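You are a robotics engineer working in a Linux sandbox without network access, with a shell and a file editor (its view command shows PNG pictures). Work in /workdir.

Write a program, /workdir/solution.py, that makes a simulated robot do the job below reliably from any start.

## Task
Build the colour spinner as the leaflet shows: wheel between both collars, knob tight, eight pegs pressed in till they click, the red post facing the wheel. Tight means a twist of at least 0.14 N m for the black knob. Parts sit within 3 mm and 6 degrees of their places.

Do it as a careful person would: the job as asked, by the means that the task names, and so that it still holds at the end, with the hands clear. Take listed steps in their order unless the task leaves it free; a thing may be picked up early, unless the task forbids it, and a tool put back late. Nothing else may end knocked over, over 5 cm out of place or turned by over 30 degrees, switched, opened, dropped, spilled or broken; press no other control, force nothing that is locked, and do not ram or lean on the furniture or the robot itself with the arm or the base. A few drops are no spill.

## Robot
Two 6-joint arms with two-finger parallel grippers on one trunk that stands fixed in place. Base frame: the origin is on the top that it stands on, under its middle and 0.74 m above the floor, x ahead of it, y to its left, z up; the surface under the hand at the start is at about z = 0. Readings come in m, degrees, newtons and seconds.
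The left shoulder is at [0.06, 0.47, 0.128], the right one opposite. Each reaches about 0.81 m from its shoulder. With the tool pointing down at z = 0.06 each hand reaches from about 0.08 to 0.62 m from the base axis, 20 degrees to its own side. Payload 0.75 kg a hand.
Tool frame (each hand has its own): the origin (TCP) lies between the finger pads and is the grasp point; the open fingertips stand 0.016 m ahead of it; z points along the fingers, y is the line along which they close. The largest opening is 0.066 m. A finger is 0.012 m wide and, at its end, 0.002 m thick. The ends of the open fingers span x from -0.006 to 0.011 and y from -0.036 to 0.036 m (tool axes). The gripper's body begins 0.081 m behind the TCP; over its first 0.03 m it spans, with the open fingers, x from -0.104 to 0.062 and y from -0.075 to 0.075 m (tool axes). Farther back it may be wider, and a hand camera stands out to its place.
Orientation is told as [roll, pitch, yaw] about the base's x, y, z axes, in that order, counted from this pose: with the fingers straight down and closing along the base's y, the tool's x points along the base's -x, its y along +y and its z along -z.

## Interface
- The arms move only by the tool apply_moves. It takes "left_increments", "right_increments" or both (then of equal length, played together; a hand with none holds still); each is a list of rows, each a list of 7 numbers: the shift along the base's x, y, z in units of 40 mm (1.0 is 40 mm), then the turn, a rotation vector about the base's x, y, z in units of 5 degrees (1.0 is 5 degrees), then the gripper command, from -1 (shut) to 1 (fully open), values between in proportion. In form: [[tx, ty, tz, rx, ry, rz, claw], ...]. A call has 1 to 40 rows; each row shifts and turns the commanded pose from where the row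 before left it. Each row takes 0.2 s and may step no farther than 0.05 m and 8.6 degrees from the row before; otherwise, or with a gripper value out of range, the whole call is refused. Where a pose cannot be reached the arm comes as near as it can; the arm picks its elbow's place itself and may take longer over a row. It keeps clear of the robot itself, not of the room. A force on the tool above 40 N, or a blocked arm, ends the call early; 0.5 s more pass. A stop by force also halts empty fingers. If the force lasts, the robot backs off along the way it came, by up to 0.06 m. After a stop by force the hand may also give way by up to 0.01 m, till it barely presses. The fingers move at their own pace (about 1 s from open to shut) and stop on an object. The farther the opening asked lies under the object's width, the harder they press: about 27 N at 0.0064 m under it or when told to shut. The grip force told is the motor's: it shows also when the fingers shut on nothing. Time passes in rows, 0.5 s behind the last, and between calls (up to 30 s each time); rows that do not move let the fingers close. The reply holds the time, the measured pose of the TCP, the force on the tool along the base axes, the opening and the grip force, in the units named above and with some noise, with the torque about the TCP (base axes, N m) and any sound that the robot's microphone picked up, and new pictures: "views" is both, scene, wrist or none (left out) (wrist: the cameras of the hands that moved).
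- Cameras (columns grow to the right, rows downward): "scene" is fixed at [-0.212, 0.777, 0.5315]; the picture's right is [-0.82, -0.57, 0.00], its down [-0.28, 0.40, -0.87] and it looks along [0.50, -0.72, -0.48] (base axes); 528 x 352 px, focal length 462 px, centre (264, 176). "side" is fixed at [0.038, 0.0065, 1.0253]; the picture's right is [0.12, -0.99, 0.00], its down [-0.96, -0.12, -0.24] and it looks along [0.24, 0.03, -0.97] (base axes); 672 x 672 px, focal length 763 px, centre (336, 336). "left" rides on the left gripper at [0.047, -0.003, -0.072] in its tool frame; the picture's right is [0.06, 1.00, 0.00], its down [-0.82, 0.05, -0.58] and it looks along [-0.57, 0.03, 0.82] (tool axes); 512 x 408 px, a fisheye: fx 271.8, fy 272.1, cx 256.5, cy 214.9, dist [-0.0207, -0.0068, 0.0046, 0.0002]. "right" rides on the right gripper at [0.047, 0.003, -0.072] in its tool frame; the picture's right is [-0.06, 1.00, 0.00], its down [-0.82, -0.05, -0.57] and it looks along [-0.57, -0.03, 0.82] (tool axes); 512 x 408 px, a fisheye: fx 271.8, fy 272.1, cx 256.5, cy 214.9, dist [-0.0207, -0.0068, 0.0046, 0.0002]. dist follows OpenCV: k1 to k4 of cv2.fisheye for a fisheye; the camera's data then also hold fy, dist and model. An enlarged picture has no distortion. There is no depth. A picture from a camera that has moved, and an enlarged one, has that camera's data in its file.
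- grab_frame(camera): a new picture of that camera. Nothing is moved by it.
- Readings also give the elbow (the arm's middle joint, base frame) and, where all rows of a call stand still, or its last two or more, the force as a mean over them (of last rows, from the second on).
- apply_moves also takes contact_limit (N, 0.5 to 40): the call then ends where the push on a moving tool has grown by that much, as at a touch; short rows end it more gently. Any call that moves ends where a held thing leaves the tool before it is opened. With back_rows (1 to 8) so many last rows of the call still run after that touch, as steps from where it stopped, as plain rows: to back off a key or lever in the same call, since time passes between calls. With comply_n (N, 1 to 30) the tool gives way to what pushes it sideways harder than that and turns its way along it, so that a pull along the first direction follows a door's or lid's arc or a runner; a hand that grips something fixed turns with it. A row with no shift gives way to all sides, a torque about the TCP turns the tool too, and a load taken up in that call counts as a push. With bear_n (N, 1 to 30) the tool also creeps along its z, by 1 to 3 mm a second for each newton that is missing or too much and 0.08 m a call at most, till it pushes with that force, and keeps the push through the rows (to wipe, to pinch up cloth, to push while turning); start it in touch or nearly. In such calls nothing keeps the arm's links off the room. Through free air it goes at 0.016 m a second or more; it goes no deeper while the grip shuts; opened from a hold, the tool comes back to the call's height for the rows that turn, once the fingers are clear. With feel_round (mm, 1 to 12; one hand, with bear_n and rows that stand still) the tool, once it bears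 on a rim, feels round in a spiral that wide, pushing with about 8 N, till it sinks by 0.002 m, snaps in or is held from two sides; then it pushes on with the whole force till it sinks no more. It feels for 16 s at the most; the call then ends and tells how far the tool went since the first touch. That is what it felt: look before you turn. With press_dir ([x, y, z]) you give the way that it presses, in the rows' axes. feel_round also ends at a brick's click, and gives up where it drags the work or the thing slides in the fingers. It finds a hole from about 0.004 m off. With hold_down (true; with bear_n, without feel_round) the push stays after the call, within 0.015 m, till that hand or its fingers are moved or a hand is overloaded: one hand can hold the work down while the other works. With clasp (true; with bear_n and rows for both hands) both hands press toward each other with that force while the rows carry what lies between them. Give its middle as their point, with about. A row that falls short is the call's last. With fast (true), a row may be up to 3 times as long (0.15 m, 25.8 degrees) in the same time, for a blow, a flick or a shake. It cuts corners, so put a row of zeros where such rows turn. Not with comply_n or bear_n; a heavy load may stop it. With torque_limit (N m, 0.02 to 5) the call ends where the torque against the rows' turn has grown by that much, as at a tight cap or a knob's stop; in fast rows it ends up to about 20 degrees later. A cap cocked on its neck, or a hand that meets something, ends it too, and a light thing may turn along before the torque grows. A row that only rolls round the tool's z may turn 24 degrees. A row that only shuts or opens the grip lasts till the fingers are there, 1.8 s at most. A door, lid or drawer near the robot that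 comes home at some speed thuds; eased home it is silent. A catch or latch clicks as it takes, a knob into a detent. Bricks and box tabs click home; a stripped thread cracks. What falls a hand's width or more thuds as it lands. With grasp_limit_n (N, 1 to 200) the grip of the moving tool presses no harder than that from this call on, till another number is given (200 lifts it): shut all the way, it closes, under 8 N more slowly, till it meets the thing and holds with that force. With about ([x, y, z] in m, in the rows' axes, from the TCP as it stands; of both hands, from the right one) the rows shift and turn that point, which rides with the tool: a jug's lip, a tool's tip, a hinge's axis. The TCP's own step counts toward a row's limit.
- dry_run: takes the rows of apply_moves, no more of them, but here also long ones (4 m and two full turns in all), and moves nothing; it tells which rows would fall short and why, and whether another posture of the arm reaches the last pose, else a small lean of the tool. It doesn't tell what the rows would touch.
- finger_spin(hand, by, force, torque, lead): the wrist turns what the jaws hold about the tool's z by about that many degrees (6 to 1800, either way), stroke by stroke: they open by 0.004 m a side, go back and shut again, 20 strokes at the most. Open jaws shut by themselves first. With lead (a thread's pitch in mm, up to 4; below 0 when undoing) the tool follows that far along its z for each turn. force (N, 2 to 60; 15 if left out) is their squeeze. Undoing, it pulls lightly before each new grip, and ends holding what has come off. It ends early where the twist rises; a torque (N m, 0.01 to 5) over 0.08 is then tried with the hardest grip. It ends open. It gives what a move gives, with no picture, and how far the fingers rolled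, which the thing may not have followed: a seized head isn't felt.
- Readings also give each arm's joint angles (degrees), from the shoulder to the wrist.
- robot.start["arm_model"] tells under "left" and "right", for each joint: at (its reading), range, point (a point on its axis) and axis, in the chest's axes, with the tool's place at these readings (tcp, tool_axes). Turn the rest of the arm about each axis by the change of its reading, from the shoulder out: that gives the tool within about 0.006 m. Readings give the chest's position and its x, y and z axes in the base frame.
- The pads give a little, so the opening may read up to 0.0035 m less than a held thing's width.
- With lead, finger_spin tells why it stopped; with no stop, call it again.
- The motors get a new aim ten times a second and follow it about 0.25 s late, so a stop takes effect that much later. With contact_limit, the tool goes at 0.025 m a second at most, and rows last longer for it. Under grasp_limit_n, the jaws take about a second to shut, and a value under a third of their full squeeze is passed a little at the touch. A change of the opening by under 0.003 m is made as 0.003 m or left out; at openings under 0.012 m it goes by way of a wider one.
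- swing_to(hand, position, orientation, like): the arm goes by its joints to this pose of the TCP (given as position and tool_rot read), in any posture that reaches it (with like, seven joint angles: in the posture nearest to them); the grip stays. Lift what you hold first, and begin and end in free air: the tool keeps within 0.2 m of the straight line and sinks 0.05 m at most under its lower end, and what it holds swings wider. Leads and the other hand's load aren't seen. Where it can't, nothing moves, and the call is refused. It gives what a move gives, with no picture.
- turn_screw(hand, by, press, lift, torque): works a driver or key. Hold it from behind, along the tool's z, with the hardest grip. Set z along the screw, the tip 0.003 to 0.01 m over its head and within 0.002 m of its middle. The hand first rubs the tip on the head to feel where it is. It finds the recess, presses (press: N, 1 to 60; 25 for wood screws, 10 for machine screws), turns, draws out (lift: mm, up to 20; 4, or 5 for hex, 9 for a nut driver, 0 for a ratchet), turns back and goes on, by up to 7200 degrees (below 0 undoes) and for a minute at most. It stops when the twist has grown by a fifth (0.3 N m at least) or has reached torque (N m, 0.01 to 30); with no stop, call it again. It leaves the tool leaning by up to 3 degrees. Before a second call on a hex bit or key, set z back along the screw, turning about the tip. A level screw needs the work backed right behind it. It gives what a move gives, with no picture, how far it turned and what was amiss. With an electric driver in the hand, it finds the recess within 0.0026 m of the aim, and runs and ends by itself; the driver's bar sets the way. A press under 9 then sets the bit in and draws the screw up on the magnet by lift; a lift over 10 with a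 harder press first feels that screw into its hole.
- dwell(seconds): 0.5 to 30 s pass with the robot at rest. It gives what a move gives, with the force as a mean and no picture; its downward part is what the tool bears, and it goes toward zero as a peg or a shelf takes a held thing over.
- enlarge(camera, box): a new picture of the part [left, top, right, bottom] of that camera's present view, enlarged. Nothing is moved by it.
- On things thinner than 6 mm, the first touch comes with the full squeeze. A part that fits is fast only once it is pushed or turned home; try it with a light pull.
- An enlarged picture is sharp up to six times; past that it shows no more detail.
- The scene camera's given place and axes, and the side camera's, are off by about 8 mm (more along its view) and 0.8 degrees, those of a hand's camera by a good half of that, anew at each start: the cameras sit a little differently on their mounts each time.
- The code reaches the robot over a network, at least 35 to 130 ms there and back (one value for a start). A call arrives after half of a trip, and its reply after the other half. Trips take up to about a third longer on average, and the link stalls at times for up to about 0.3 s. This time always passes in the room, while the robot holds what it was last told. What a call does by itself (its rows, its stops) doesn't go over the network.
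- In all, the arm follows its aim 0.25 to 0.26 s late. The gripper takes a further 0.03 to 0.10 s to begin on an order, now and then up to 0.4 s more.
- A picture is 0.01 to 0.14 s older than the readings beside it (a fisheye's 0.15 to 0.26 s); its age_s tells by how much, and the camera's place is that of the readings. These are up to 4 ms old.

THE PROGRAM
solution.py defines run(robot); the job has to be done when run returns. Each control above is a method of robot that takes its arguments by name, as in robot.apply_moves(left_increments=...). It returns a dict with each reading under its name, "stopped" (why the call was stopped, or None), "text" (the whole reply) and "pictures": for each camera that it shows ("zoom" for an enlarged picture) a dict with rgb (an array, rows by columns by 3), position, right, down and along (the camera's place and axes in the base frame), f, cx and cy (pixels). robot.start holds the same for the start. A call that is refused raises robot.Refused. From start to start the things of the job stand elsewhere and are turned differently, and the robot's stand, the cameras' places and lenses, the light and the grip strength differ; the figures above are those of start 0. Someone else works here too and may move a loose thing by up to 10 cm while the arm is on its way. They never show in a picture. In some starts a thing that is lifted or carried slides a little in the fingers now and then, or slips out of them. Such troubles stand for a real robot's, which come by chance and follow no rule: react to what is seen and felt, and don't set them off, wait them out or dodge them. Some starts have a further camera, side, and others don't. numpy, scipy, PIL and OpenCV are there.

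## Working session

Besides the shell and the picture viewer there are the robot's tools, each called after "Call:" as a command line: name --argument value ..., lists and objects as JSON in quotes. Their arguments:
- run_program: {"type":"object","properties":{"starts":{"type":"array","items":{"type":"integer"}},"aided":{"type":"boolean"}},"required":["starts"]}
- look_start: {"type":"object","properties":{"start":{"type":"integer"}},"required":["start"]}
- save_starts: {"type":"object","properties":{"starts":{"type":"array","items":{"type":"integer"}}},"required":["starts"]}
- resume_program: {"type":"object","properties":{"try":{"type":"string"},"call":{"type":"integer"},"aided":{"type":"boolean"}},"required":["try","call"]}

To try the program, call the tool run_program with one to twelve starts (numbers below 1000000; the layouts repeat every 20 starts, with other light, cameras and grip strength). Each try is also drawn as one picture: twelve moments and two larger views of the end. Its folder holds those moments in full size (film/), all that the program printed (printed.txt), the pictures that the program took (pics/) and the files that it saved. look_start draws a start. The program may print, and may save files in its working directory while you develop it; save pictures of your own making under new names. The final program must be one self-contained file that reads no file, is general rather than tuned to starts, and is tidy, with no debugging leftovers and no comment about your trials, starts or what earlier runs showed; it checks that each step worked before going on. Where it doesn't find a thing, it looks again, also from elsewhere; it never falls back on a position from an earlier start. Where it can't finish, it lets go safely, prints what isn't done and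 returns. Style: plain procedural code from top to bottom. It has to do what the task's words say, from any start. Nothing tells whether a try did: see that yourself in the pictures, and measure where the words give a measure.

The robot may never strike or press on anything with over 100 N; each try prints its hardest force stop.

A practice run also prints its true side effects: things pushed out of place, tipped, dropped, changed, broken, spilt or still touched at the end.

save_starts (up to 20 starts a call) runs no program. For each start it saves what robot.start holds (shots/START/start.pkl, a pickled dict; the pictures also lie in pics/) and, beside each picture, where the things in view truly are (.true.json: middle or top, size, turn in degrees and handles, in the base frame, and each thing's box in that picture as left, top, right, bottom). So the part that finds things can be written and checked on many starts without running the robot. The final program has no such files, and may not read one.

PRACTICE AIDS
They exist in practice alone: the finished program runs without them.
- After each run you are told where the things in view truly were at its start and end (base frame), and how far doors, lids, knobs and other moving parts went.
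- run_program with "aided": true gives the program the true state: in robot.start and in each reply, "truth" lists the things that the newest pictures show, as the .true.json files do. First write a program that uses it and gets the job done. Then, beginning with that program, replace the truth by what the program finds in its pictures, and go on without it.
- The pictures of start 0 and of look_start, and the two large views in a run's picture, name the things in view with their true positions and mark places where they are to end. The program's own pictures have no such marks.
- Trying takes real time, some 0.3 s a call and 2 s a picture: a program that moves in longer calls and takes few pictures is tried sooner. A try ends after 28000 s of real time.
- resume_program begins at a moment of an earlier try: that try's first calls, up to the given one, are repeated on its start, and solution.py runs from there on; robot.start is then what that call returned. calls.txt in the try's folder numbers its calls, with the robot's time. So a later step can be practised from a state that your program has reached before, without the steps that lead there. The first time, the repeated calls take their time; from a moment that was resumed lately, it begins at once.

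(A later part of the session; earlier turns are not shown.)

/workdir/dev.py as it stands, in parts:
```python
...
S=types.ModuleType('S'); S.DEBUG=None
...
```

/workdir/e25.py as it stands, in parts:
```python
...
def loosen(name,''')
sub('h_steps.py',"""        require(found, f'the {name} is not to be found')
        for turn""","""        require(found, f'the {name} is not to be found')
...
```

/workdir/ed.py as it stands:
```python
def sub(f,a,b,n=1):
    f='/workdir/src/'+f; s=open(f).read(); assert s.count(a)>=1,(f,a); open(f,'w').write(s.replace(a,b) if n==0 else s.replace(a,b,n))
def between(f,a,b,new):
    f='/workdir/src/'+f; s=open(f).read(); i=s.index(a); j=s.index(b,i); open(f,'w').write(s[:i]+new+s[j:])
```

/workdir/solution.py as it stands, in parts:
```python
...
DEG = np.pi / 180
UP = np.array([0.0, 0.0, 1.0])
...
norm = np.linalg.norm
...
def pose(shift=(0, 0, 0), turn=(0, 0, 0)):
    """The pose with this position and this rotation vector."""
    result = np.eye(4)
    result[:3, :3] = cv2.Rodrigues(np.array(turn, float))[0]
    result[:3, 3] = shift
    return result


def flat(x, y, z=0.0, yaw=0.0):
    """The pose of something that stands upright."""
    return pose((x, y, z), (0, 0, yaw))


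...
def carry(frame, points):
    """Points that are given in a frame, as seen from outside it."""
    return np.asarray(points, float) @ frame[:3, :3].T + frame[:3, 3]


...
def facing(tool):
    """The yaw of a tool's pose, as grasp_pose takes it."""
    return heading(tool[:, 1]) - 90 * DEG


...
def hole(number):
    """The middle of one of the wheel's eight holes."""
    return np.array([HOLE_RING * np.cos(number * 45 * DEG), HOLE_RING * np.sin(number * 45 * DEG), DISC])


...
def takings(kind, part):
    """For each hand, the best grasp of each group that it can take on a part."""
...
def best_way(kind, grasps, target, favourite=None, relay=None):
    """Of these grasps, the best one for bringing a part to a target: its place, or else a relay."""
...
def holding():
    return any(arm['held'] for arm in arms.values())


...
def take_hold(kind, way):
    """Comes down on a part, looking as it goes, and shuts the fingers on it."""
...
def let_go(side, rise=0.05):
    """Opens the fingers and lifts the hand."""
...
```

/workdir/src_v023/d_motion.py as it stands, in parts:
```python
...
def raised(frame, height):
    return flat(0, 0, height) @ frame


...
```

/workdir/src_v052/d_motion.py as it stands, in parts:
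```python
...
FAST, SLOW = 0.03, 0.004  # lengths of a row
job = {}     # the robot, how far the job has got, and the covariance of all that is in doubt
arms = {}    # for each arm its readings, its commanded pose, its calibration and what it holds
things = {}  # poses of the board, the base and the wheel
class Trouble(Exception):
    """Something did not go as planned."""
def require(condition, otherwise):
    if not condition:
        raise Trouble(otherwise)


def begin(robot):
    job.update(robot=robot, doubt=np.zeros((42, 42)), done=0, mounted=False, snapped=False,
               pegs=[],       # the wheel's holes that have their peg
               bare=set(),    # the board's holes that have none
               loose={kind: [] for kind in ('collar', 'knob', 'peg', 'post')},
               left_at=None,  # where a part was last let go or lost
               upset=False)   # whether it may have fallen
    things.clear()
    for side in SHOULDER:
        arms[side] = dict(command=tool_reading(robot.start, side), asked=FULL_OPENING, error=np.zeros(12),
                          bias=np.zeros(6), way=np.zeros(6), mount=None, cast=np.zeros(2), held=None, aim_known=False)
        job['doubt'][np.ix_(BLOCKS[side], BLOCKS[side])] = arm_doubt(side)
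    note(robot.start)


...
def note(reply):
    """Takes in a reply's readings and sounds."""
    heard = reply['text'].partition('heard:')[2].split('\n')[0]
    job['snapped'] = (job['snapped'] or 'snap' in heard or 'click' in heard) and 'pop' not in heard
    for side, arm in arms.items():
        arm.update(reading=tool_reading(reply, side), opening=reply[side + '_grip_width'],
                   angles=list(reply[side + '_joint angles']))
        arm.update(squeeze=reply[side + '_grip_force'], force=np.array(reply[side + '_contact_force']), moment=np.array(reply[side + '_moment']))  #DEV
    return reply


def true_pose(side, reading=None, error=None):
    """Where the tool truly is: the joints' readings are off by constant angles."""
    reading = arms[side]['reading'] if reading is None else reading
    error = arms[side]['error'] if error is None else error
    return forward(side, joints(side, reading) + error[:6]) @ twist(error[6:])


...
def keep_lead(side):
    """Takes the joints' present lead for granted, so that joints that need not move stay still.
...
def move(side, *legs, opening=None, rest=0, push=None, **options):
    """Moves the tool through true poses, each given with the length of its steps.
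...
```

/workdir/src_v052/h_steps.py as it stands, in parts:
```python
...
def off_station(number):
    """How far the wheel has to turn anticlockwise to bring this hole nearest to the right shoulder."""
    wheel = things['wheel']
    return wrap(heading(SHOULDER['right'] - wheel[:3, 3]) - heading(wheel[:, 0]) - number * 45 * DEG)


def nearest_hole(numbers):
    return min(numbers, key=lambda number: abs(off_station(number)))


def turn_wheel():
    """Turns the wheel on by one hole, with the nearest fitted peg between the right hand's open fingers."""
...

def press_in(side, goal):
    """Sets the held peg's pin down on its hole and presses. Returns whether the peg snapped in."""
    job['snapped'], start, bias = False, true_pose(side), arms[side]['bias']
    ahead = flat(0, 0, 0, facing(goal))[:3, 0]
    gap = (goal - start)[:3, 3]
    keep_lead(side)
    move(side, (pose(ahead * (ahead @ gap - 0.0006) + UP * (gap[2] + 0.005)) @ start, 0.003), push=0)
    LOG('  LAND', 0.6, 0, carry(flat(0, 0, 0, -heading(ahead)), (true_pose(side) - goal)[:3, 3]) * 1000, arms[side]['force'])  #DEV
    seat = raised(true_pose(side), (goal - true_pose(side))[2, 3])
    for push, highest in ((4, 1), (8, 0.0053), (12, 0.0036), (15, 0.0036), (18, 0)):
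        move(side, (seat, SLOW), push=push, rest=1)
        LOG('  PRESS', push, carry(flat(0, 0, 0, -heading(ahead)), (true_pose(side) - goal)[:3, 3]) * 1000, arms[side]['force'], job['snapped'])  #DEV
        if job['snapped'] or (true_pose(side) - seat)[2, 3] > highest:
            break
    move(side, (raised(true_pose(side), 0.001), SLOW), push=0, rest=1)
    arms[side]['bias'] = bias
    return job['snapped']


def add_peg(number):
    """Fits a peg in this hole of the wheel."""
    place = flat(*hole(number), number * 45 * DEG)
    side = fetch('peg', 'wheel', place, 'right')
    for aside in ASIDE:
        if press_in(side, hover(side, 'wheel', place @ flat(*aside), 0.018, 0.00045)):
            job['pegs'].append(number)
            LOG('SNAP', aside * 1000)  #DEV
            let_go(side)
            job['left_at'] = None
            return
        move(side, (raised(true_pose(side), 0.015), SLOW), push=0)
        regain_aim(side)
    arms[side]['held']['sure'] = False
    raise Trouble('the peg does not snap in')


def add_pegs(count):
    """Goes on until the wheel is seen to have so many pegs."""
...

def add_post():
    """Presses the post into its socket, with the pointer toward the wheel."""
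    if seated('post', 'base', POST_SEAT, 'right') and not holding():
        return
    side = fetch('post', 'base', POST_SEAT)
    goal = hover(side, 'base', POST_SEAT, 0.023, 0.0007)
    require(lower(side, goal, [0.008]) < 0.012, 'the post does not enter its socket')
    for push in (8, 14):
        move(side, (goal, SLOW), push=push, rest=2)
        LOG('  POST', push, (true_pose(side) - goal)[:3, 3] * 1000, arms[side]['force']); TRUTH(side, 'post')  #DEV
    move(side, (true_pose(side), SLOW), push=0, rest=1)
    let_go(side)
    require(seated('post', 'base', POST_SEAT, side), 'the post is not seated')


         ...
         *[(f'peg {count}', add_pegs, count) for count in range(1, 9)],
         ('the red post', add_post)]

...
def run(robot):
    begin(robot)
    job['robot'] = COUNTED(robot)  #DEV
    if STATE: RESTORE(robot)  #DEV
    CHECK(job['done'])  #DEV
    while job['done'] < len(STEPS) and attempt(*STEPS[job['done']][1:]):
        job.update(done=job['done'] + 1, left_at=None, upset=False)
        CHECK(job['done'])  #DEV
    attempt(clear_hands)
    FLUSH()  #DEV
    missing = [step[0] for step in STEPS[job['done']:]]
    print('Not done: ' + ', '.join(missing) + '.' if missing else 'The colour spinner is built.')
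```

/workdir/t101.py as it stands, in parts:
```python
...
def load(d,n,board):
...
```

```bash
cd /workdir; sed -n 195,224p src/g_hands.py | cut -c1-150; sed -n 493,523p src/g_hands.py | cut -c1-150; sed -n 103,114p src/d_motion.py | cut -c1-150; grep -h "heard" runs/04[0-9]*/log.txt | sed 's/.*heard/heard/' | cut -c1-40 | sort | uniq -c | sort -rn | head; grep -n "heard" runs/048_start532/log.txt | sed 's/\(.\{40\}\).*heard/\1 heard/' | head -12
```

```text
def choose_way(kind, parts, target, favourite=None, may_lie=True):
    """The best way to bring one of these parts to a target: directly, or else by relays."""
    way, detour = best_way(kind, [], target), 0.6 if kind == 'peg' else 0.1
    for part in parts:
        if way['merit'] < 0.4:
            way = max(way, best_way(kind, takings(kind, part), target, favourite), key=promise)
    if not parts or promise(way) >= 0.5 - detour:
        return way
    part, grasps = parts[0], takings(kind, parts[0])
    relays = standing_relays(kind) + (lying_relays(kind, part) if may_lie and not upright(part) else [])
    for anchor, place in relays:
        if way['merit'] > (0.7 if upright(place) else 0.3):
            break
        between = things[anchor] @ place
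        first = best_way(kind, grasps, between, relay=(anchor, place))
        if first['merit'] > max(-0.1, promise(way) + detour + 0.05):
            if upright(place):
                onward = best_way(kind, takings(kind, between), target)
            else:
                onward = first if upside_down(part) else choose_way(kind, [between], target, may_lie=False)
            first.update(merit=min(first['merit'], onward['merit']), detours=onward['detours'] + detour)
            way = max(way, first, key=promise)
    return way


# ---------------------------------------------------------------- getting about and keeping track

TABLE = [np.array([x, y, 0]) for y in (-0.1, 0.1, -0.3, 0.3) for x in (0.34, 0.18)]


def take_hold(kind, way):
    """Comes down on a part, looking as it goes, and shuts the fingers on it."""
    side, arm = way['side'], arms[way['side']]
    LOG('PICK', kind, side, 'lean %s spin %.0f yaw %.0f merit %.2f' % (way['lean'] and round(way['lean'] / DEG), way['spin'] / DEG, facing(way['part']
    job['left_at'] = way['part'][:3, 3]
    shot, over = approach(kind, way)
    part = refit(shot, kind, way['part'], 0.005)
    for _ in range(3):
        goal = part @ way['hold']
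        part = refit(look(side, (drawn_off(part, goal, over), 0.008), (goal, SLOW)), kind, part, 0.002)
        LOG('   pick miss', (inv(part @ way['hold']) @ true_pose(side))[:3, 3] * 1000)  #DEV
        if norm((part @ way['hold'] - true_pose(side))[:3, 3]) < 0.002:
            break
    move(side, opening=0, rest=5)
    way.setdefault('width', max(arm['opening'] + 0.0015, 0.012))
    require(grips(side, way['width']), f'the fingers missed the {kind}')
    in_hand = inv(true_pose(side)) @ part
    in_hand[1, 3] -= carry(in_hand, carry(way['hold'], FINGERTIPS))[1]
    arm['held'] = dict(kind=kind, way=way, pose=in_hand, origin=true_pose(side), sure=True, clearest=0)


def pick(kind, way):
    """Takes a part, lifts it a little and looks how it sits."""
    side, taken = way['side'], way['part'][:3, 3]
    take_hold(kind, way)
    for frames in job['loose'].values():
        frames[:] = [frame for frame in frames if norm(frame[:3, 3] - taken) > 0.008]
    job['bare'] |= {k for k, place in enumerate(carry(things['board'], PEG_PLACES)) if norm(place - taken) < 0.005}
    see_held(look(side, (drawn_off(way['part'], true_pose(side), 0.03), SLOW)), side)


def keep_lead(side):
    """Takes the joints' present lead for granted, so that joints that need not move stay still.

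    Most of the first joint's lead is taken back, or that joint creeps on while the others move.
    """
    arm = arms[side]
    q = joints(side, arm['reading'])
    sag, friction = slack(q)
    lead = joints(side, arm['command']) - q + sag
    arm['bias'] = lead * [0.3, 1, 1, 1, 1, 1] - arm['way'] * friction


    353 heard: snap
      1 heard: thud | stopped in row 13 (right h
      1 heard: thud | stopped in row 11 (right h
409:  move r 514.2 [269.2 102.5  63.8] m heard: snap
537:  move r 597.2 [267.9 102.5  64.7] m heard: snap
608:  move r 648.4 [275.1  98.   65. ] m heard: snap
712:  move r 716.1 [281.9  95.3  65. ] m heard: snap
790:  move r 768.5 [274.9  98.3  65.1] m heard: snap
867:  move r 819.0 [275.5  96.8  64.8] m heard: snap
937:  move r 865.6 [275.8  96.6  63.8] m heard: snap
1013:  move r 914.7 [278.9  97.7  63.7]  heard: snap
```

```bash
cd /workdir; cat > e26.py <<'E'
from ed import *
sub('d_motion.py',"""               bare=set(),    # the board's""","""               pops=0,        # how many of these pegs were heard to come loose
               unsure=set(),  # which of them it may have been
               bare=set(),    # the board's""")
sub('d_motion.py',"""    job['snapped'] = (job['snapped'] or 'snap' in heard or 'click' in heard) and 'pop' not in heard
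""","""    snapped = job['snapped'] or 'snap' in heard or 'click' in heard
    if 'pop' in heard and job['pegs'] and not snapped:
        job.update(pops=job['pops'] + 1, unsure=set(job['pegs']))
    job['snapped'] = snapped and 'pop' not in heard
""")
between('h_steps.py','def press_in(side, goal):','def add_peg(number):','''def press_home(side, seat):
    """Presses the held peg harder and harder, as long as its pin is in the hole. Returns whether it snapped in."""
    for push, highest in ((4, 1), (8, 0.0053), (12, 0.0036), (15, 0.0036), (18, 0)):
        move(side, (seat, SLOW), push=push, rest=1)
        if job['snapped'] or (true_pose(side) - seat)[2, 3] > highest:
            break
    move(side, (raised(true_pose(side), 0.001), SLOW), push=0, rest=1)
    snapped, job['snapped'] = job['snapped'], False
    return snapped


def press_in(side, goal):
    """Sets the held peg's pin down on its hole and presses. Returns whether the peg snapped in."""
    job['snapped'], start, bias = False, true_pose(side), arms[side]['bias']
    ahead = flat(0, 0, 0, facing(goal))[:3, 0]
    gap = (goal - start)[:3, 3]
    keep_lead(side)
    move(side, (pose(ahead * (ahead @ gap - 0.0006) + UP * (gap[2] + 0.005)) @ start, 0.003), push=0)
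    snapped = press_home(side, raised(true_pose(side), (goal - true_pose(side))[2, 3]))
    arms[side]['bias'] = bias
    return snapped


''')
sub('h_steps.py','def add_post():','''def press_again(number):
    """Grips a fitted peg that may have come loose, and presses it down."""
    seat = things['wheel'] @ flat(*hole(number))
    way = best_way('peg', takings('peg', raised(seat, 0.001)), seat, 'right')
    require(way['merit'] > -0.1, 'the peg is out of reach')
    take_hold('peg', way)
    job['snapped'] = False
    job['unsure'].discard(number)
    if press_home(way['side'], raised(true_pose(way['side']), -0.002)):
        job['pops'] -= 1
    let_go(way['side'])
    job['left_at'] = None


def secure_pegs():
    """After a pop, goes round the wheel and presses the pegs until the loose one has snapped back in."""
    for _ in range(24):
        if not (job['pops'] and job['unsure']):
            return
        add_pegs(8)
        number = nearest_hole(job['unsure'])
        if abs(off_station(number)) < 25 * DEG:
            press_again(number)
        else:
            turn_wheel()
    raise Trouble('the wheel does not turn')


def add_post():''')
sub('h_steps.py',"""         ('the red post', add_post)]""","""         ('the check of the pegs', secure_pegs),
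         ('the red post', add_post)]""")
sub('h_steps.py',"""    print('Not done: '""","""    if job['pops'] and job['unsure']:
        missing.append('a peg that came loose')
    print('Not done: '""")
E
python3 e26.py && ./final.sh && python3 lint.py | cut -c1-120 | head -4; grep -c "DEV\|LOG(" solution.py; awk 'length>120' solution.py | wc -l; diff cand_v052.py solution.py | cut -c1-130 | head -90
cat > t111.py <<'E'
# offline walk through the new branch with the motions stubbed
from dev import *
S.LOG=lambda *a:0
st=pickle.load(open('shots/7/start.pkl','rb'))
class R: start=st; Refused=KeyError
for centre in ((.174,.128),(.29,.14),(.33,.04)):
    S.begin(R); S.things.update(board=flat(.28,-.133,0,-86*DEG),base=flat(centre[0],centre[1]-.015,0,-86*DEG),wheel=flat(*centre,.036,175*DEG))
    S.job.update(mounted=True,pegs=list(range(8)))
    rep=dict(st); say=lambda w:S.note(dict(rep,text='x\nheard: %s\n'%w))
    say('pop'); assert S.job['pops']==1 and len(S.job['unsure'])==8
    loose=(S.nearest_hole(range(8))-2)%8; cur={}; log=[]
    def take(kind,way): cur['n']=min(range(8),key=lambda k:norm(carry(S.things['wheel'],S.hole(k))-way['part'][:3,3])); S.arms[way['side']]['held']=dict(kind=kind,way=way,pose=np.eye(4)); log.append((cur['n'],way['side'],round(float(way['merit']),2)))
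    def mv(side,*legs,push=None,**k):
        if push==12 and cur['n']==loose: say('snap')
    S.take_hold=take; S.move=mv; S.count_pegs=lambda:0; S.regain_aim=lambda s:0; S.park=lambda s:0; S.look=lambda *a,**k:0; S.follow=lambda *a,**k:True
    S.secure_pegs(); print(centre,loose,log,S.job['pops'],S.holding())
    say('snap'); say('pop'); assert S.job['pops']==0
E
timeout 100 python3 t111.py 2>&1 | tail -8 | cut -c1-220
```

```text
1946 solution.py
unused local base_outline {'eye'}
unused local wheel_outline {'eye'}
no docstring: ['untwist', 'raised', 'upright', 'upside_down', 'leaning', 'heading', 'wrap', 'unit', 'wrist_offset', 'too
0
0
463a464,465
>                pops=0,        # how many of these pegs were heard to come loose
>                unsure=set(),  # which of them it may have been
486c488,491
<     job['snapped'] = (job['snapped'] or 'snap' in heard or 'click' in heard) and 'pop' not in heard
---
>     snapped = job['snapped'] or 'snap' in heard or 'click' in heard
>     if 'pop' in heard and job['pegs'] and not snapped:
>         job.update(pops=job['pops'] + 1, unsure=set(job['pegs']))
>     job['snapped'] = snapped and 'pop' not in heard
1790a1796,1806
> def press_home(side, seat):
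>     """Presses the held peg harder and harder, as long as its pin is in the hole. Returns whether it snapped in."""
>     for push, highest in ((4, 1), (8, 0.0053), (12, 0.0036), (15, 0.0036), (18, 0)):
>         move(side, (seat, SLOW), push=push, rest=1)
>         if job['snapped'] or (true_pose(side) - seat)[2, 3] > highest:
>             break
>     move(side, (raised(true_pose(side), 0.001), SLOW), push=0, rest=1)
>     snapped, job['snapped'] = job['snapped'], False
>     return snapped
> 
> 
1798,1803c1814
<     seat = raised(true_pose(side), (goal - true_pose(side))[2, 3])
<     for push, highest in ((4, 1), (8, 0.0053), (12, 0.0036), (15, 0.0036), (18, 0)):
<         move(side, (seat, SLOW), push=push, rest=1)
<         if job['snapped'] or (true_pose(side) - seat)[2, 3] > highest:
<             break
<     move(side, (raised(true_pose(side), 0.001), SLOW), push=0, rest=1)
---
>     snapped = press_home(side, raised(true_pose(side), (goal - true_pose(side))[2, 3]))
1805c1816
<     return job['snapped']
---
>     return snapped
1839a1851,1878
> def press_again(number):
>     """Grips a fitted peg that may have come loose, and presses it down."""
>     seat = things['wheel'] @ flat(*hole(number))
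>     way = best_way('peg', takings('peg', raised(seat, 0.001)), seat, 'right')
>     require(way['merit'] > -0.1, 'the peg is out of reach')
>     take_hold('peg', way)
>     job['snapped'] = False
>     job['unsure'].discard(number)
>     if press_home(way['side'], raised(true_pose(way['side']), -0.002)):
>         job['pops'] -= 1
>     let_go(way['side'])
>     job['left_at'] = None
> 
> 
> def secure_pegs():
>     """After a pop, goes round the wheel and presses the pegs until the loose one has snapped back in."""
>     for _ in range(24):
>         if not (job['pops'] and job['unsure']):
>             return
>         add_pegs(8)
>         number = nearest_hole(job['unsure'])
>         if abs(off_station(number)) < 25 * DEG:
>             press_again(number)
>         else:
>             turn_wheel()
>     raise Trouble('the wheel does not turn')
> 
> 
1868a1908
>          ('the check of the pegs', secure_pegs),
1903a1944,1945
>     if job['pops'] and job['unsure']:
>         missing.append('a peg that came loose')
    press_again(number)
    ~~~~~~~~~~~^^^^^^^^
  File "/tmp/S.py", line 1888, in press_again
    require(way['merit'] > -0.1, 'the peg is out of reach')
    ~~~~~~~^^^^^^^^^^^^^^^^^^^^^^^^^^^^^^^^^^^^^^^^^^^^^^^^
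  File "/tmp/S.py", line 459, in require
    raise Trouble(otherwise)
S.Trouble: the peg is out of reach
```

```bash
cd /workdir; cat > t112.py <<'E'
from dev import *
S.LOG=lambda *a:0
st=pickle.load(open('shots/7/start.pkl','rb'))
class R: start=st; Refused=KeyError
for centre in ((.174,.128),(.29,.14),(.33,.04)):
  for yaw in (175,160,190):
    S.begin(R); S.things.update(board=flat(.28,-.133,0,-86*DEG),base=flat(centre[0],centre[1]-.015,0,-86*DEG),wheel=flat(*centre,.036,yaw*DEG))
    S.job.update(mounted=True,pegs=list(range(8)))
    n=S.nearest_hole(range(8)); seat=S.things['wheel']@flat(*S.hole(n)); T=S.takings('peg',S.raised(seat,.001)); w=S.best_way('peg',T,seat,'right')
    print(centre,yaw,'off %.0f'%(S.off_station(n)/DEG),len(T),max([t['merit'] for t in T],default=None),w['merit'],w.get('side'),w.get('lean',0)/DEG)
E
timeout 100 python3 t112.py 2>&1 | tail -12 | cut -c1-200;  timeout 100 python3 t111.py 2>&1 | head -5 | cut -c1-220; sed -n 19,32p src/g_hands.py | cut -c1-150
```

```text
(0.174, 0.128) 175 off -6 18 0.868545132169303 0.8683245021896356 right 25.0
(0.174, 0.128) 160 off 9 16 0.8404935604788529 0.8402880230584584 right 25.0
(0.174, 0.128) 190 off -21 19 0.9899821240069673 0.9076975668457121 right 25.0
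(0.29, 0.14) 175 off -16 18 0.9939054732038393 0.9902571557807462 right 25.0
(0.29, 0.14) 160 off -1 18 0.9981520116222553 0.9970933552298872 right 25.0
(0.29, 0.14) 190 off 14 18 0.997445817472437 0.9959916808369662 right 25.0
(0.33, 0.04) 175 off 22 18 0.9587736808639485 0.8259996780577884 right 14.999999999999998
(0.33, 0.04) 160 off -8 0 None -9 None 0.0
(0.33, 0.04) 190 off 7 12 0.44263598911000807 0.28220536085610287 right 25.0
(0.174, 0.128) 0 [(2, 'right', 0.87), (1, 'right', 0.86), (0, 'right', 0.86)] 0 False
(0.29, 0.14) 0 [(2, 'right', 0.99), (1, 'right', 1.0), (0, 'right', 1.0)] 0 False
Traceback (most recent call last):
  File "/workdir/t111.py", line 16, in <module>
    S.secure_pegs(); print(centre,loose,log,S.job['pops'],S.holding())
def ease(side, tool):
    """How well the arm can take a pose: 1 is easy, and below 0 it is at a limit.

    The elbow is kept from swinging back or outward, where there may be a wall.
    """
    q, span = wanted_joints(side, tool), norm(wrist_offset(side, tool))
    inward = q[0] * (1 if side == 'right' else -1)
    elbow = ELBOW_OFFSET * np.cos(q[1]) + UPPER_ARM * np.sin(q[1])
    roll, bend, spin = abs(q[3:] / DEG)
    margins = ((76 - inward / DEG) / 3, (elbow + 0.11) / 0.025, (elbow * np.sin(inward) + 0.035) / 0.025,
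               (0.596 - span) / 0.025, (bend - 15) / 20, (122 - bend) / 10, (85 - roll) / 20, (168 - spin) / 15)
    return min(1, *margins) - roll / 400 - spin / 700
```

```bash
cd /workdir; sed -i 's/((.174,.128),(.29,.14),(.33,.04))/((.174,.128),(.29,.14),(.33,.167))/' t111.py; timeout 100 python3 t111.py 2>&1 | tail -3 | cut -c1-200; cp solution.py cand_v054.py; rm -rf src_v054; cp -r src src_v054; python3 -m py_compile solution.py
```

```text
(0.174, 0.128) 0 [(2, 'right', 0.87), (1, 'right', 0.86), (0, 'right', 0.86)] 0 False
(0.29, 0.14) 0 [(2, 'right', 0.99), (1, 'right', 1.0), (0, 'right', 1.0)] 0 False
(0.33, 0.167) 0 [(2, 'right', 0.98), (1, 'right', 1.0), (0, 'right', 1.0)] 0 False
```

Call:
run_program --starts '[630,631,632,633,634,635,636,637,638,639]'

```text
start 630: the program ran to its end; ended at 901 s after 341 calls; force stops 0; side effects: none; picture: runs/054_start630/film.png
truly, at the start (base frame, m): spindle base middle [0.264, 0.026, 0.046], turned -93.0 degrees; brass collar middle [0.34, -0.203, 0.02], turned -90.0 degrees; colour wheel middle [0.305, 0.306, 0.022], turned -95.0 degrees; brass collar middle [0.34, -0.257, 0.02], turned -90.0 degrees; red marker post middle [0.358, -0.146, 0.045], turned -180.0 degrees; black knob middle [0.34, -0.315, 0.028], turned -90.0 degrees; white peg middle [0.28, -0.165, 0.02], turned -90.0 degrees; white peg middle [0.28, -0.21, 0.02], turned -90.0 degrees; white peg middle [0.28, -0.255, 0.02], turned -90.0 degrees; white peg middle [0.28, -0.3, 0.02], turned -90.0 degrees; white peg middle [0.232, -0.165, 0.02], turned -90.0 degrees; white peg middle [0.232, -0.21, 0.02], turned -90.0 degrees; white peg middle [0.232, -0.255, 0.02], turned -90.0 degrees; white peg middle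 [0.232, -0.3, 0.02], turned -90.0 degrees; red t-shirt middle [0.344, 0.576, 0.05], its own corners (two of the hem, then the upper outer ends) [[0.301, 0.478, 0.006], [0.319, 0.51, 0.005], [0.384, 0.48, 0.034], [0.369, 0.48, 0.008]], the middle of its top edge [0.366, 0.635, 0.083], 12% lying open; washing basket middle [0.35, 0.58, 0.043], turned -180.0 degrees
truly, at the end (base frame, m): spindle base middle [0.264, 0.026, 0.046], turned -93.0 degrees; brass collar middle [0.264, 0.041, 0.074], turned -126.0 degrees; colour wheel middle [0.264, 0.041, 0.052], turned -158.0 degrees; brass collar middle [0.265, 0.041, 0.03], turned 11.0 degrees; red marker post middle [0.26, -0.05, 0.049], turned -92.0 degrees; black knob middle [0.264, 0.041, 0.095], turned -51.0 degrees; white peg middle [0.237, -0.023, 0.052], turned -84.0 degrees; white peg middle [0.328, 0.014, 0.052], turned 22.0 degrees; white peg middle [0.292, 0.104, 0.052], turned 110.0 degrees; white peg middle [0.239, 0.105, 0.052], turned 156.0 degrees; white peg middle [0.29, -0.023, 0.052], turned -38.0 degrees; white peg middle [0.329, 0.067, 0.052], turned 50.0 degrees; white peg middle [0.201, 0.068, 0.052], turned -160.0 degrees; white peg middle [0.2, 0.015, 0.052], turned 7.0 degrees; wheel tray middle [0.305, 0.305, 0.007], turned -95.0 degrees; peg board middle [0.289, -0.234, 0.007], turned -90.0 degrees
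Trouble: stopped in row 10 (right hand): the held thing left the tool.
The colour spinner is built.

start 631: the program ran to its end; ended at 992 s after 372 calls; force stops 0; side effects: none; picture: runs/054_start631/film.png
truly, at the start (base frame, m): spindle base middle [0.29, 0.139, 0.046], turned 159.0 degrees; brass collar middle [0.34, -0.103, 0.02], turned -90.0 degrees; colour wheel middle [0.296, 0.415, 0.022], turned -109.0 degrees; brass collar middle [0.34, -0.157, 0.02], turned -90.0 degrees; red marker post middle [0.358, -0.046, 0.045], turned -180.0 degrees; black knob middle [0.34, -0.215, 0.028], turned -90.0 degrees; white peg middle [0.28, -0.065, 0.02], turned -90.0 degrees; white peg middle [0.28, -0.11, 0.02], turned -90.0 degrees; white peg middle [0.28, -0.155, 0.02], turned -90.0 degrees; white peg middle [0.28, -0.2, 0.02], turned -90.0 degrees; white peg middle [0.232, -0.065, 0.02], turned -90.0 degrees; white peg middle [0.232, -0.11, 0.02], turned -90.0 degrees; white peg middle [0.232, -0.155, 0.02], turned -90.0 degrees; white peg middle [0.232, -0.2, 0.02], turned -90.0 degrees; colour spinner leaflet middle [0.593, 0.132, 0.133], turned -85.0 degrees; peg board middle [0.29, -0.133, 0.007], turned -90.0 degrees
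truly, at the end (base frame, m): spindle base middle [0.292, 0.142, 0.046], turned 159.0 degrees; brass collar middle [0.306, 0.137, 0.074], turned -107.0 degrees; colour wheel middle [0.306, 0.137, 0.052], turned 153.0 degrees; brass collar middle [0.306, 0.137, 0.03], turned 30.0 degrees; red marker post middle [0.221, 0.169, 0.049], turned 160.0 degrees; black knob middle [0.306, 0.137, 0.095], turned 33.0 degrees; white peg middle [0.275, 0.075, 0.052], turned -88.0 degrees; white peg middle [0.368, 0.106, 0.052], turned 4.0 degrees; white peg middle [0.337, 0.199, 0.052], turned 94.0 degrees; white peg middle [0.245, 0.168, 0.052], turned -147.0 degrees; white peg middle [0.328, 0.071, 0.052], turned -43.0 degrees; white peg middle [0.372, 0.158, 0.052], turned 48.0 degrees; white peg middle [0.285, 0.203, 0.052], turned 137.0 degrees; white peg middle [0.241, 0.116, 0.052], turned -118.0 degrees; wheel tray middle [0.296, 0.415, 0.007], turned -109.0 degrees; peg board middle [0.292, -0.134, 0.007], turned -90.0 degrees
The colour spinner is built.

start 632: the program ran to its end; ended at 1122 s after 432 calls; force stops 0; side effects: none; picture: runs/054_start632/film.png
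truly, at the start (base frame, m): spindle base middle [0.302, 0.142, 0.046], turned -88.0 degrees; brass collar middle [0.336, -0.109, 0.02], turned -92.0 degrees; colour wheel middle [0.331, 0.412, 0.022], turned -69.0 degrees; brass collar middle [0.333, -0.162, 0.02], turned -92.0 degrees; red marker post middle [0.355, -0.052, 0.045], turned 178.0 degrees; black knob middle [0.335, -0.239, 0.028], turned 105.0 degrees; white peg middle [0.277, -0.069, 0.02], turned -92.0 degrees; white peg middle [0.275, -0.114, 0.02], turned -92.0 degrees; white peg middle [0.273, -0.159, 0.02], turned -92.0 degrees; white peg middle [0.272, -0.204, 0.02], turned -92.0 degrees; white peg middle [0.229, -0.067, 0.02], turned -92.0 degrees; white peg middle [0.227, -0.112, 0.02], turned -92.0 degrees; white peg middle [0.226, -0.157, 0.02], turned -92.0 degrees; white peg middle [0.224, -0.202, 0.02], turned -92.0 degrees; peg board middle [0.284, -0.136, 0.007], turned -92.0 degrees; colour spinner leaflet middle [0.594, 0.166, 0.133], turned -88.0 degrees
truly, at the end (base frame, m): spindle base middle [0.302, 0.145, 0.046], turned -89.0 degrees; brass collar middle [0.302, 0.16, 0.074], turned 147.0 degrees; colour wheel middle [0.302, 0.16, 0.052], turned -157.0 degrees; brass collar middle [0.302, 0.16, 0.03], turned -114.0 degrees; red marker post middle [0.303, 0.069, 0.049], turned -89.0 degrees; black knob middle [0.302, 0.16, 0.095], turned 113.0 degrees; white peg middle [0.329, 0.097, 0.052], turned -71.0 degrees; white peg middle [0.365, 0.187, 0.052], turned 19.0 degrees; white peg middle [0.275, 0.224, 0.052], turned 109.0 degrees; white peg middle [0.238, 0.186, 0.052], turned 142.0 degrees; white peg middle [0.366, 0.134, 0.052], turned -27.0 degrees; white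 peg middle [0.328, 0.224, 0.052], turned 49.0 degrees; white peg middle [0.276, 0.097, 0.052], turned -112.0 degrees; white peg middle [0.238, 0.134, 0.052], turned 177.0 degrees; wheel tray middle [0.331, 0.412, 0.007], turned -69.0 degrees; peg board middle [0.283, -0.138, 0.007], turned -92.0 degrees
Trouble: the peg is not in the fingers.
The colour spinner is built.

start 633: the program ran to its end; ended at 982 s after 375 calls; force stops 0; side effects: none; picture: runs/054_start633/film.png
truly, at the start (base frame, m): spindle base middle [0.287, 0.117, 0.046], turned -92.0 degrees; brass collar middle [0.345, -0.112, 0.02], turned 44.0 degrees; colour wheel middle [0.316, 0.397, 0.022], turned -95.0 degrees; brass collar middle [0.34, -0.157, 0.02], turned -90.0 degrees; red marker post middle [0.358, -0.046, 0.045], turned -180.0 degrees; black knob middle [0.345, -0.2, 0.028], turned 7.0 degrees; white peg middle [0.28, -0.065, 0.02], turned -90.0 degrees; white peg middle [0.28, -0.11, 0.02], turned -90.0 degrees; white peg middle [0.28, -0.155, 0.02], turned -90.0 degrees; white peg middle [0.28, -0.2, 0.02], turned -90.0 degrees; white peg middle [0.232, -0.065, 0.02], turned -90.0 degrees; white peg middle [0.232, -0.11, 0.02], turned -90.0 degrees; white peg middle [0.232, -0.155, 0.02], turned -90.0 degrees; white peg middle [0.232, -0.2, 0.02], turned -90.0 degrees; colour spinner leaflet middle [0.569, 0.056, 0.133], turned -93.0 degrees; peg board middle [0.29, -0.133, 0.007], turned -90.0 degrees
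truly, at the end (base frame, m): spindle base middle [0.287, 0.117, 0.046], turned -92.0 degrees; brass collar middle [0.288, 0.132, 0.074], turned 157.0 degrees; colour wheel middle [0.288, 0.132, 0.052], turned -158.0 degrees; brass collar middle [0.288, 0.132, 0.03], turned -40.0 degrees; red marker post middle [0.284, 0.041, 0.049], turned -92.0 degrees; black knob middle [0.288, 0.132, 0.095], turned 63.0 degrees; white peg middle [0.261, 0.069, 0.052], turned -85.0 degrees; white peg middle [0.351, 0.105, 0.052], turned 6.0 degrees; white peg middle [0.315, 0.196, 0.052], turned 96.0 degrees; white peg middle [0.224, 0.159, 0.052], turned -143.0 degrees; white peg middle [0.314, 0.068, 0.052], turned -40.0 degrees; white peg middle [0.352, 0.158, 0.052], turned 51.0 degrees; white peg middle [0.262, 0.196, 0.052], turned 156.0 degrees; white peg middle [0.224, 0.107, 0.052], turned -82.0 degrees; wheel tray middle [0.316, 0.397, 0.007], turned -95.0 degrees; peg board middle [0.291, -0.137, 0.007], turned -90.0 degrees
Trouble: the collar is not where it was.
Trouble: the knob is not where it was.
The colour spinner is built.

start 634: the program ran to its end; ended at 856 s after 330 calls; force stops 0; side effects: none; picture: runs/054_start634/film.png
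truly, at the start (base frame, m): spindle base middle [0.26, 0.029, 0.046], turned -166.0 degrees; brass collar middle [0.346, -0.19, 0.02], turned -123.0 degrees; colour wheel middle [0.286, 0.311, 0.022], turned -75.0 degrees; brass collar middle [0.34, -0.257, 0.02], turned -90.0 degrees; red marker post middle [0.358, -0.146, 0.045], turned -180.0 degrees; black knob middle [0.34, -0.315, 0.028], turned -90.0 degrees; white peg middle [0.28, -0.165, 0.02], turned -90.0 degrees; white peg middle [0.28, -0.21, 0.02], turned -90.0 degrees; white peg middle [0.28, -0.255, 0.02], turned -90.0 degrees; white peg middle [0.28, -0.3, 0.02], turned -90.0 degrees; white peg middle [0.232, -0.165, 0.02], turned -90.0 degrees; white peg middle [0.232, -0.21, 0.02], turned -90.0 degrees; white peg middle [0.232, -0.255, 0.02], turned -90.0 degrees; white peg middle [0.232, -0.3, 0.02], turned -90.0 degrees; red t-shirt middle [0.344, 0.576, 0.05], its own corners (two of the hem, then the upper outer ends) [[0.301, 0.478, 0.006], [0.319, 0.51, 0.005], [0.384, 0.48, 0.034], [0.369, 0.48, 0.008]], the middle of its top edge [0.366, 0.635, 0.083], 12% lying open; washing basket middle [0.35, 0.58, 0.043], turned -180.0 degrees
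truly, at the end (base frame, m): spindle base middle [0.26, 0.029, 0.046], turned -166.0 degrees; brass collar middle [0.275, 0.032, 0.074], turned -161.0 degrees; colour wheel middle [0.275, 0.032, 0.052], turned -160.0 degrees; brass collar middle [0.275, 0.032, 0.03], turned -25.0 degrees; red marker post middle [0.187, 0.011, 0.049], turned -165.0 degrees; black knob middle [0.275, 0.033, 0.095], turned -64.0 degrees; white peg middle [0.246, -0.03, 0.052], turned -87.0 degrees; white peg middle [0.337, 0.003, 0.052], turned 19.0 degrees; white peg middle [0.304, 0.095, 0.052], turned 110.0 degrees; white peg middle [0.252, 0.097, 0.052], turned 170.0 degrees; white peg middle [0.298, -0.033, 0.052], turned -40.0 degrees; white peg middle [0.34, 0.056, 0.052], turned 49.0 degrees; white peg middle [0.213, 0.062, 0.052], turned -161.0 degrees; white peg middle [0.21, 0.009, 0.052], turned 4.0 degrees; peg board middle [0.29, -0.233, 0.007], turned -90.0 degrees; wheel tray middle [0.286, 0.311, 0.007], turned -75.0 degrees
The colour spinner is built.

start 635: the program ran to its end; ended at 1125 s after 406 calls; force stops 0; side effects: none; picture: runs/054_start635/film.png
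truly, at the start (base frame, m): spindle base middle [0.294, 0.128, 0.046], turned -96.0 degrees; brass collar middle [0.324, -0.101, 0.02], turned 137.0 degrees; colour wheel middle [0.309, 0.417, 0.022], turned -104.0 degrees; brass collar middle [0.342, -0.156, 0.02], turned -87.0 degrees; red marker post middle [0.354, -0.044, 0.045], turned -177.0 degrees; black knob middle [0.344, -0.214, 0.028], turned -87.0 degrees; white peg middle [0.277, -0.067, 0.02], turned -87.0 degrees; white peg middle [0.279, -0.112, 0.02], turned -87.0 degrees; white peg middle [0.282, -0.157, 0.02], turned -87.0 degrees; white peg middle [0.284, -0.202, 0.02], turned -87.0 degrees; white peg middle [0.23, -0.069, 0.02], turned -87.0 degrees; white peg middle [0.232, -0.114, 0.02], turned -87.0 degrees; white peg middle [0.234, -0.159, 0.02], turned -87.0 degrees; white peg middle [0.236, -0.204, 0.02], turned -87.0 degrees; peg board middle [0.291, -0.134, 0.007], turned -87.0 degrees; colour spinner leaflet middle [0.585, 0.173, 0.133], turned -96.0 degrees
truly, at the end (base frame, m): spindle base middle [0.219, 0.144, 0.046], turned -97.0 degrees; brass collar middle [0.221, 0.159, 0.074], turned 37.0 degrees; colour wheel middle [0.221, 0.159, 0.052], turned 163.0 degrees; brass collar middle [0.221, 0.159, 0.03], turned -66.0 degrees; red marker post middle [0.21, 0.07, 0.049], turned -97.0 degrees; black knob middle [0.221, 0.159, 0.095], turned -99.0 degrees; white peg middle [0.254, 0.098, 0.052], turned -17.0 degrees; white peg middle [0.283, 0.192, 0.052], turned 121.0 degrees; white peg middle [0.242, 0.225, 0.052], turned 105.0 degrees; white peg middle [0.155, 0.179, 0.052], turned -105.0 degrees; white peg middle [0.287, 0.139, 0.052], turned 13.0 degrees; white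 peg middle [0.201, 0.093, 0.052], turned 141.0 degrees; white peg middle [0.189, 0.22, 0.052], turned -164.0 degrees; white peg middle [0.16, 0.127, 0.052], turned -32.0 degrees; wheel tray middle [0.309, 0.418, 0.007], turned -104.0 degrees; peg board middle [0.292, -0.137, 0.007], turned -87.0 degrees
Trouble: stopped in row 5 (right hand): the held thing left the tool.
The colour spinner is built.

start 636: the program ran to its end; ended at 948 s after 359 calls; force stops 0; side effects: none; picture: runs/054_start636/film.png
truly, at the start (base frame, m): spindle base middle [0.252, 0.114, 0.046], turned -86.0 degrees; brass collar middle [0.321, -0.092, 0.02], turned 58.0 degrees; colour wheel middle [0.307, 0.386, 0.022], turned -70.0 degrees; brass collar middle [0.34, -0.157, 0.02], turned -90.0 degrees; red marker post middle [0.358, -0.046, 0.045], turned 180.0 degrees; black knob middle [0.325, -0.213, 0.028], turned -53.0 degrees; white peg middle [0.28, -0.065, 0.02], turned -90.0 degrees; white peg middle [0.28, -0.11, 0.02], turned -90.0 degrees; white peg middle [0.28, -0.156, 0.02], turned -90.0 degrees; white peg middle [0.28, -0.2, 0.02], turned -90.0 degrees; white peg middle [0.232, -0.066, 0.02], turned -90.0 degrees; white peg middle [0.232, -0.111, 0.02], turned -90.0 degrees; white peg middle [0.232, -0.156, 0.02], turned -90.0 degrees; white peg middle [0.232, -0.201, 0.02], turned -90.0 degrees; peg board middle [0.29, -0.133, 0.007], turned -90.0 degrees; colour spinner leaflet middle [0.59, 0.227, 0.133], turned -88.0 degrees
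truly, at the end (base frame, m): spindle base middle [0.252, 0.114, 0.046], turned -86.0 degrees; brass collar middle [0.251, 0.129, 0.074], turned 95.0 degrees; colour wheel middle [0.251, 0.129, 0.052], turned -156.0 degrees; brass collar middle [0.251, 0.129, 0.03], turned -25.0 degrees; red marker post middle [0.257, 0.038, 0.049], turned -86.0 degrees; black knob middle [0.251, 0.129, 0.095], turned -2.0 degrees; white peg middle [0.227, 0.065, 0.052], turned -67.0 degrees; white peg middle [0.316, 0.105, 0.052], turned 24.0 degrees; white peg middle [0.276, 0.194, 0.052], turned 114.0 degrees; white peg middle [0.187, 0.154, 0.052], turned -154.0 degrees; white peg middle [0.28, 0.066, 0.052], turned -51.0 degrees; white peg middle [0.314, 0.158, 0.052], turned 53.0 degrees; white peg middle [0.223, 0.192, 0.052], turned 158.0 degrees; white peg middle [0.188, 0.101, 0.052], turned -96.0 degrees; wheel tray middle [0.307, 0.386, 0.007], turned -70.0 degrees; peg board middle [0.289, -0.136, 0.007], turned -89.0 degrees
The colour spinner is built.

start 637: the program ran to its end; ended at 979 s after 358 calls; force stops 0; side effects: none; picture: runs/054_start637/film.png
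truly, at the start (base frame, m): spindle base middle [0.289, 0.134, 0.046], turned 72.0 degrees; brass collar middle [0.328, -0.103, 0.02], turned -89.0 degrees; colour wheel middle [0.319, 0.412, 0.022], turned -102.0 degrees; brass collar middle [0.329, -0.157, 0.02], turned -89.0 degrees; red marker post middle [0.345, -0.046, 0.045], turned -179.0 degrees; black knob middle [0.329, -0.215, 0.028], turned -89.0 degrees; white peg middle [0.268, -0.066, 0.02], turned -89.0 degrees; white peg middle [0.268, -0.111, 0.02], turned -89.0 degrees; white peg middle [0.269, -0.156, 0.02], turned -89.0 degrees; white peg middle [0.269, -0.201, 0.02], turned -89.0 degrees; white peg middle [0.22, -0.067, 0.02], turned -89.0 degrees; white peg middle [0.22, -0.112, 0.02], turned -89.0 degrees; white peg middle [0.221, -0.157, 0.02], turned -89.0 degrees; white peg middle [0.221, -0.202, 0.02], turned -89.0 degrees; peg board middle [0.279, -0.134, 0.007], turned -89.0 degrees; colour spinner leaflet middle [0.583, 0.11, 0.133], turned -88.0 degrees
truly, at the end (base frame, m): spindle base middle [0.288, 0.137, 0.046], turned 72.0 degrees; brass collar middle [0.283, 0.123, 0.074], turned -168.0 degrees; colour wheel middle [0.283, 0.123, 0.052], turned 154.0 degrees; brass collar middle [0.283, 0.123, 0.03], turned -14.0 degrees; red marker post middle [0.311, 0.209, 0.049], turned 72.0 degrees; black knob middle [0.283, 0.123, 0.095], turned -14.0 degrees; white peg middle [0.253, 0.061, 0.052], turned -84.0 degrees; white peg middle [0.345, 0.093, 0.052], turned 5.0 degrees; white peg middle [0.313, 0.185, 0.052], turned 94.0 degrees; white peg middle [0.221, 0.153, 0.052], turned -160.0 degrees; white peg middle [0.306, 0.058, 0.052], turned -41.0 degrees; white peg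 middle [0.349, 0.145, 0.052], turned 48.0 degrees; white peg middle [0.261, 0.188, 0.052], turned 139.0 degrees; white peg middle [0.218, 0.1, 0.052], turned -129.0 degrees; wheel tray middle [0.319, 0.412, 0.007], turned -102.0 degrees; peg board middle [0.279, -0.134, 0.007], turned -89.0 degrees
The colour spinner is built.

start 638: the program ran to its end; ended at 1091 s after 437 calls; force stops 0; side effects: none; picture: runs/054_start638/film.png
truly, at the start (base frame, m): spindle base middle [0.326, 0.15, 0.046], turned -92.0 degrees; brass collar middle [0.34, -0.103, 0.02], turned -90.0 degrees; colour wheel middle [0.334, 0.41, 0.022], turned -76.0 degrees; brass collar middle [0.322, -0.154, 0.02], turned -93.0 degrees; red marker post middle [0.358, -0.046, 0.045], turned -180.0 degrees; black knob middle [0.324, -0.233, 0.028], turned -33.0 degrees; white peg middle [0.28, -0.065, 0.02], turned -90.0 degrees; white peg middle [0.28, -0.11, 0.02], turned -90.0 degrees; white peg middle [0.28, -0.155, 0.02], turned -90.0 degrees; white peg middle [0.28, -0.2, 0.02], turned -90.0 degrees; white peg middle [0.232, -0.065, 0.02], turned -90.0 degrees; white peg middle [0.232, -0.11, 0.02], turned -90.0 degrees; white peg middle [0.232, -0.155, 0.02], turned -90.0 degrees; white peg middle [0.232, -0.2, 0.02], turned -90.0 degrees; peg board middle [0.29, -0.133, 0.007], turned -90.0 degrees; colour spinner leaflet middle [0.598, 0.006, 0.133], turned -90.0 degrees
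truly, at the end (base frame, m): spindle base middle [0.327, 0.152, 0.046], turned -92.0 degrees; brass collar middle [0.327, 0.167, 0.074], turned 139.0 degrees; colour wheel middle [0.327, 0.168, 0.052], turned -158.0 degrees; brass collar middle [0.327, 0.167, 0.03], turned -137.0 degrees; red marker post middle [0.325, 0.076, 0.049], turned -92.0 degrees; black knob middle [0.327, 0.167, 0.095], turned 64.0 degrees; white peg middle [0.3, 0.104, 0.052], turned -38.0 degrees; white peg middle [0.391, 0.14, 0.052], turned 51.0 degrees; white peg middle [0.354, 0.231, 0.052], turned 61.0 degrees; white peg middle [0.264, 0.195, 0.052], turned -113.0 degrees; white peg middle [0.353, 0.103, 0.052], turned -84.0 degrees; white peg middle [0.391, 0.193, 0.052], turned 8.0 degrees; white peg middle [0.302, 0.232, 0.052], turned 95.0 degrees; white peg middle [0.263, 0.142, 0.052], turned -174.0 degrees; wheel tray middle [0.333, 0.41, 0.007], turned -76.0 degrees; peg board middle [0.289, -0.135, 0.007], turned -90.0 degrees
The colour spinner is built.

start 639: the program ran to its end; ended at 1004 s after 393 calls; force stops 0; side effects: none; picture: runs/054_start639/film.png
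truly, at the start (base frame, m): spindle base middle [0.311, 0.131, 0.046], turned 8.0 degrees; brass collar middle [0.34, -0.103, 0.02], turned -90.0 degrees; colour wheel middle [0.289, 0.399, 0.022], turned -86.0 degrees; brass collar middle [0.34, -0.157, 0.02], turned -90.0 degrees; red marker post middle [0.358, -0.046, 0.045], turned 180.0 degrees; black knob middle [0.34, -0.215, 0.028], turned -90.0 degrees; white peg middle [0.28, -0.065, 0.02], turned -90.0 degrees; white peg middle [0.28, -0.11, 0.02], turned -90.0 degrees; white peg middle [0.28, -0.155, 0.02], turned -90.0 degrees; white peg middle [0.28, -0.201, 0.02], turned -90.0 degrees; white peg middle [0.232, -0.066, 0.02], turned -90.0 degrees; white peg middle [0.232, -0.111, 0.02], turned -90.0 degrees; white peg middle [0.232, -0.156, 0.02], turned -90.0 degrees; white peg middle [0.232, -0.201, 0.02], turned -90.0 degrees; peg board middle [0.29, -0.133, 0.007], turned -90.0 degrees; colour spinner leaflet middle [0.592, 0.167, 0.133], turned -87.0 degrees
truly, at the end (base frame, m): spindle base middle [0.311, 0.131, 0.046], turned 8.0 degrees; brass collar middle [0.296, 0.13, 0.074], turned 168.0 degrees; colour wheel middle [0.296, 0.13, 0.052], turned 154.0 degrees; brass collar middle [0.296, 0.13, 0.03], turned -64.0 degrees; red marker post middle [0.383, 0.142, 0.048], turned 8.0 degrees; black knob middle [0.296, 0.129, 0.095], turned -55.0 degrees; white peg middle [0.266, 0.067, 0.052], turned -84.0 degrees; white peg middle [0.358, 0.1, 0.052], turned 1.0 degrees; white peg middle [0.326, 0.192, 0.052], turned 94.0 degrees; white peg middle [0.231, 0.107, 0.052], turned -132.0 degrees; white peg middle [0.319, 0.065, 0.052], turned -39.0 degrees; white peg middle [0.361,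 0.153, 0.052], turned 51.0 degrees; white peg middle [0.273, 0.195, 0.052], turned 138.0 degrees; white peg middle [0.234, 0.16, 0.052], turned -132.0 degrees; wheel tray middle [0.289, 0.399, 0.007], turned -85.0 degrees; peg board middle [0.29, -0.137, 0.007], turned -89.0 degrees
The colour spinner is built.
```

```bash
cd /workdir; cmp solution.py cand_v054.py && echo same; sed -n 47,63p src/h_steps.py | cut -c1-170; sed -n 560,570p src/g_hands.py | cut -c1-150; python3 - <<'E'
import numpy as np
for s,b,t,p in ((630,(.264,.026),-93,(.26,-.05,.049)),(631,(.292,.142),159,(.221,.169,.049)),(632,(.302,.145),-89,(.303,.069,.049)),(633,(.287,.117),-92,(.284,.041,.049)),(634,(.26,.029),-166,(.187,.011,.049)),(635,(.219,.144),-97,(.21,.07,.049)),(636,(.252,.114),-86,(.257,.038,.049)),(637,(.288,.137),72,(.311,.209,.049)),(638,(.327,.152),-92,(.325,.076,.049)),(639,(.311,.131),8,(.383,.142,.048)),(617,(.289,.135),72,(.311,.204,.048))):
    w=np.array([b[0]+.0755*np.cos(np.radians(t)),b[1]+.0755*np.sin(np.radians(t)),.049]); print(s,np.round(np.linalg.norm(w-p)*1000,1),end='; ')
E
echo; for s in 054_start639 054_start637; do ls runs/$s/pics | grep png | tail -14 | sed 's/.png//' | tr '\n' ' '; echo; done; python3 mont.py m639.png 6 260 $(ls runs/054_start639/pics/*.png | tail -12) $(ls runs/051_start617/pics/*.png | tail -6) $(ls runs/054_start637/pics/*.png | tail -6)
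```

```text
same


def standing(kind, anchor, place, side, leeway=0.002):
    """The pose of a part that is seen to stand at a place on the anchor, or None. In doubt both hands look."""
    for favourite in (side, other(side)):
        shot = locate(anchor, favourite, place)
        target = things[anchor] @ place
        found, share = max((fit_part(shot, kind, target @ flat(0, 0, 0, turn * DEG), 0.001, leeway)
                            for turn in ((0, 18) if kind == 'knob' else (0,))), key=lambda fit: fit[1])
        score = (share + coloured(shot, kind, found)) * (norm((found - target)[:3, 3]) < 1.5 * leeway)
        LOG('   seated', kind, (found - target)[:3, 3] * 1000, '%.2f' % share, '%.2f' % coloured(shot, kind, found))  #DEV
        if abs(score - 0.65) > 0.15:
            break
    return found if score > 0.65 else None


def seated(kind, anchor, place, side):
def lower(side, goal, heights):
    """Lowers the tool by stages to a pose, feeling for the way wherever the part is held up."""
    for height in heights:
        if true_pose(side)[2, 3] - goal[2, 3] > height + 0.002:
            move(side, (raised(goal, height), SLOW), push=0, contact_limit=20)
        if true_pose(side)[2, 3] - goal[2, 3] > height + 0.004:
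            feel_round(side)
            goal = raised(true_pose(side), goal[2, 3] - true_pose(side)[2, 3])
    return true_pose(side)[2, 3] - goal[2, 3]


630 0.6; 631 0.5; 632 0.6; 633 0.7; 634 0.4; 635 1.0; 636 0.7; 637 0.4; 638 0.8; 639 3.0; 617 3.3; 
413_right 415_right 416_right 424_right 425_right 426_right 428_left 429_left 431_left 432_left 433_left 435_left 436_left 443_left 
376_right 377_right 378_right 386_right 387_right 388_right 391_left 392_left 393_left 395_left 396_left 397_left 398_left 405_left 
```

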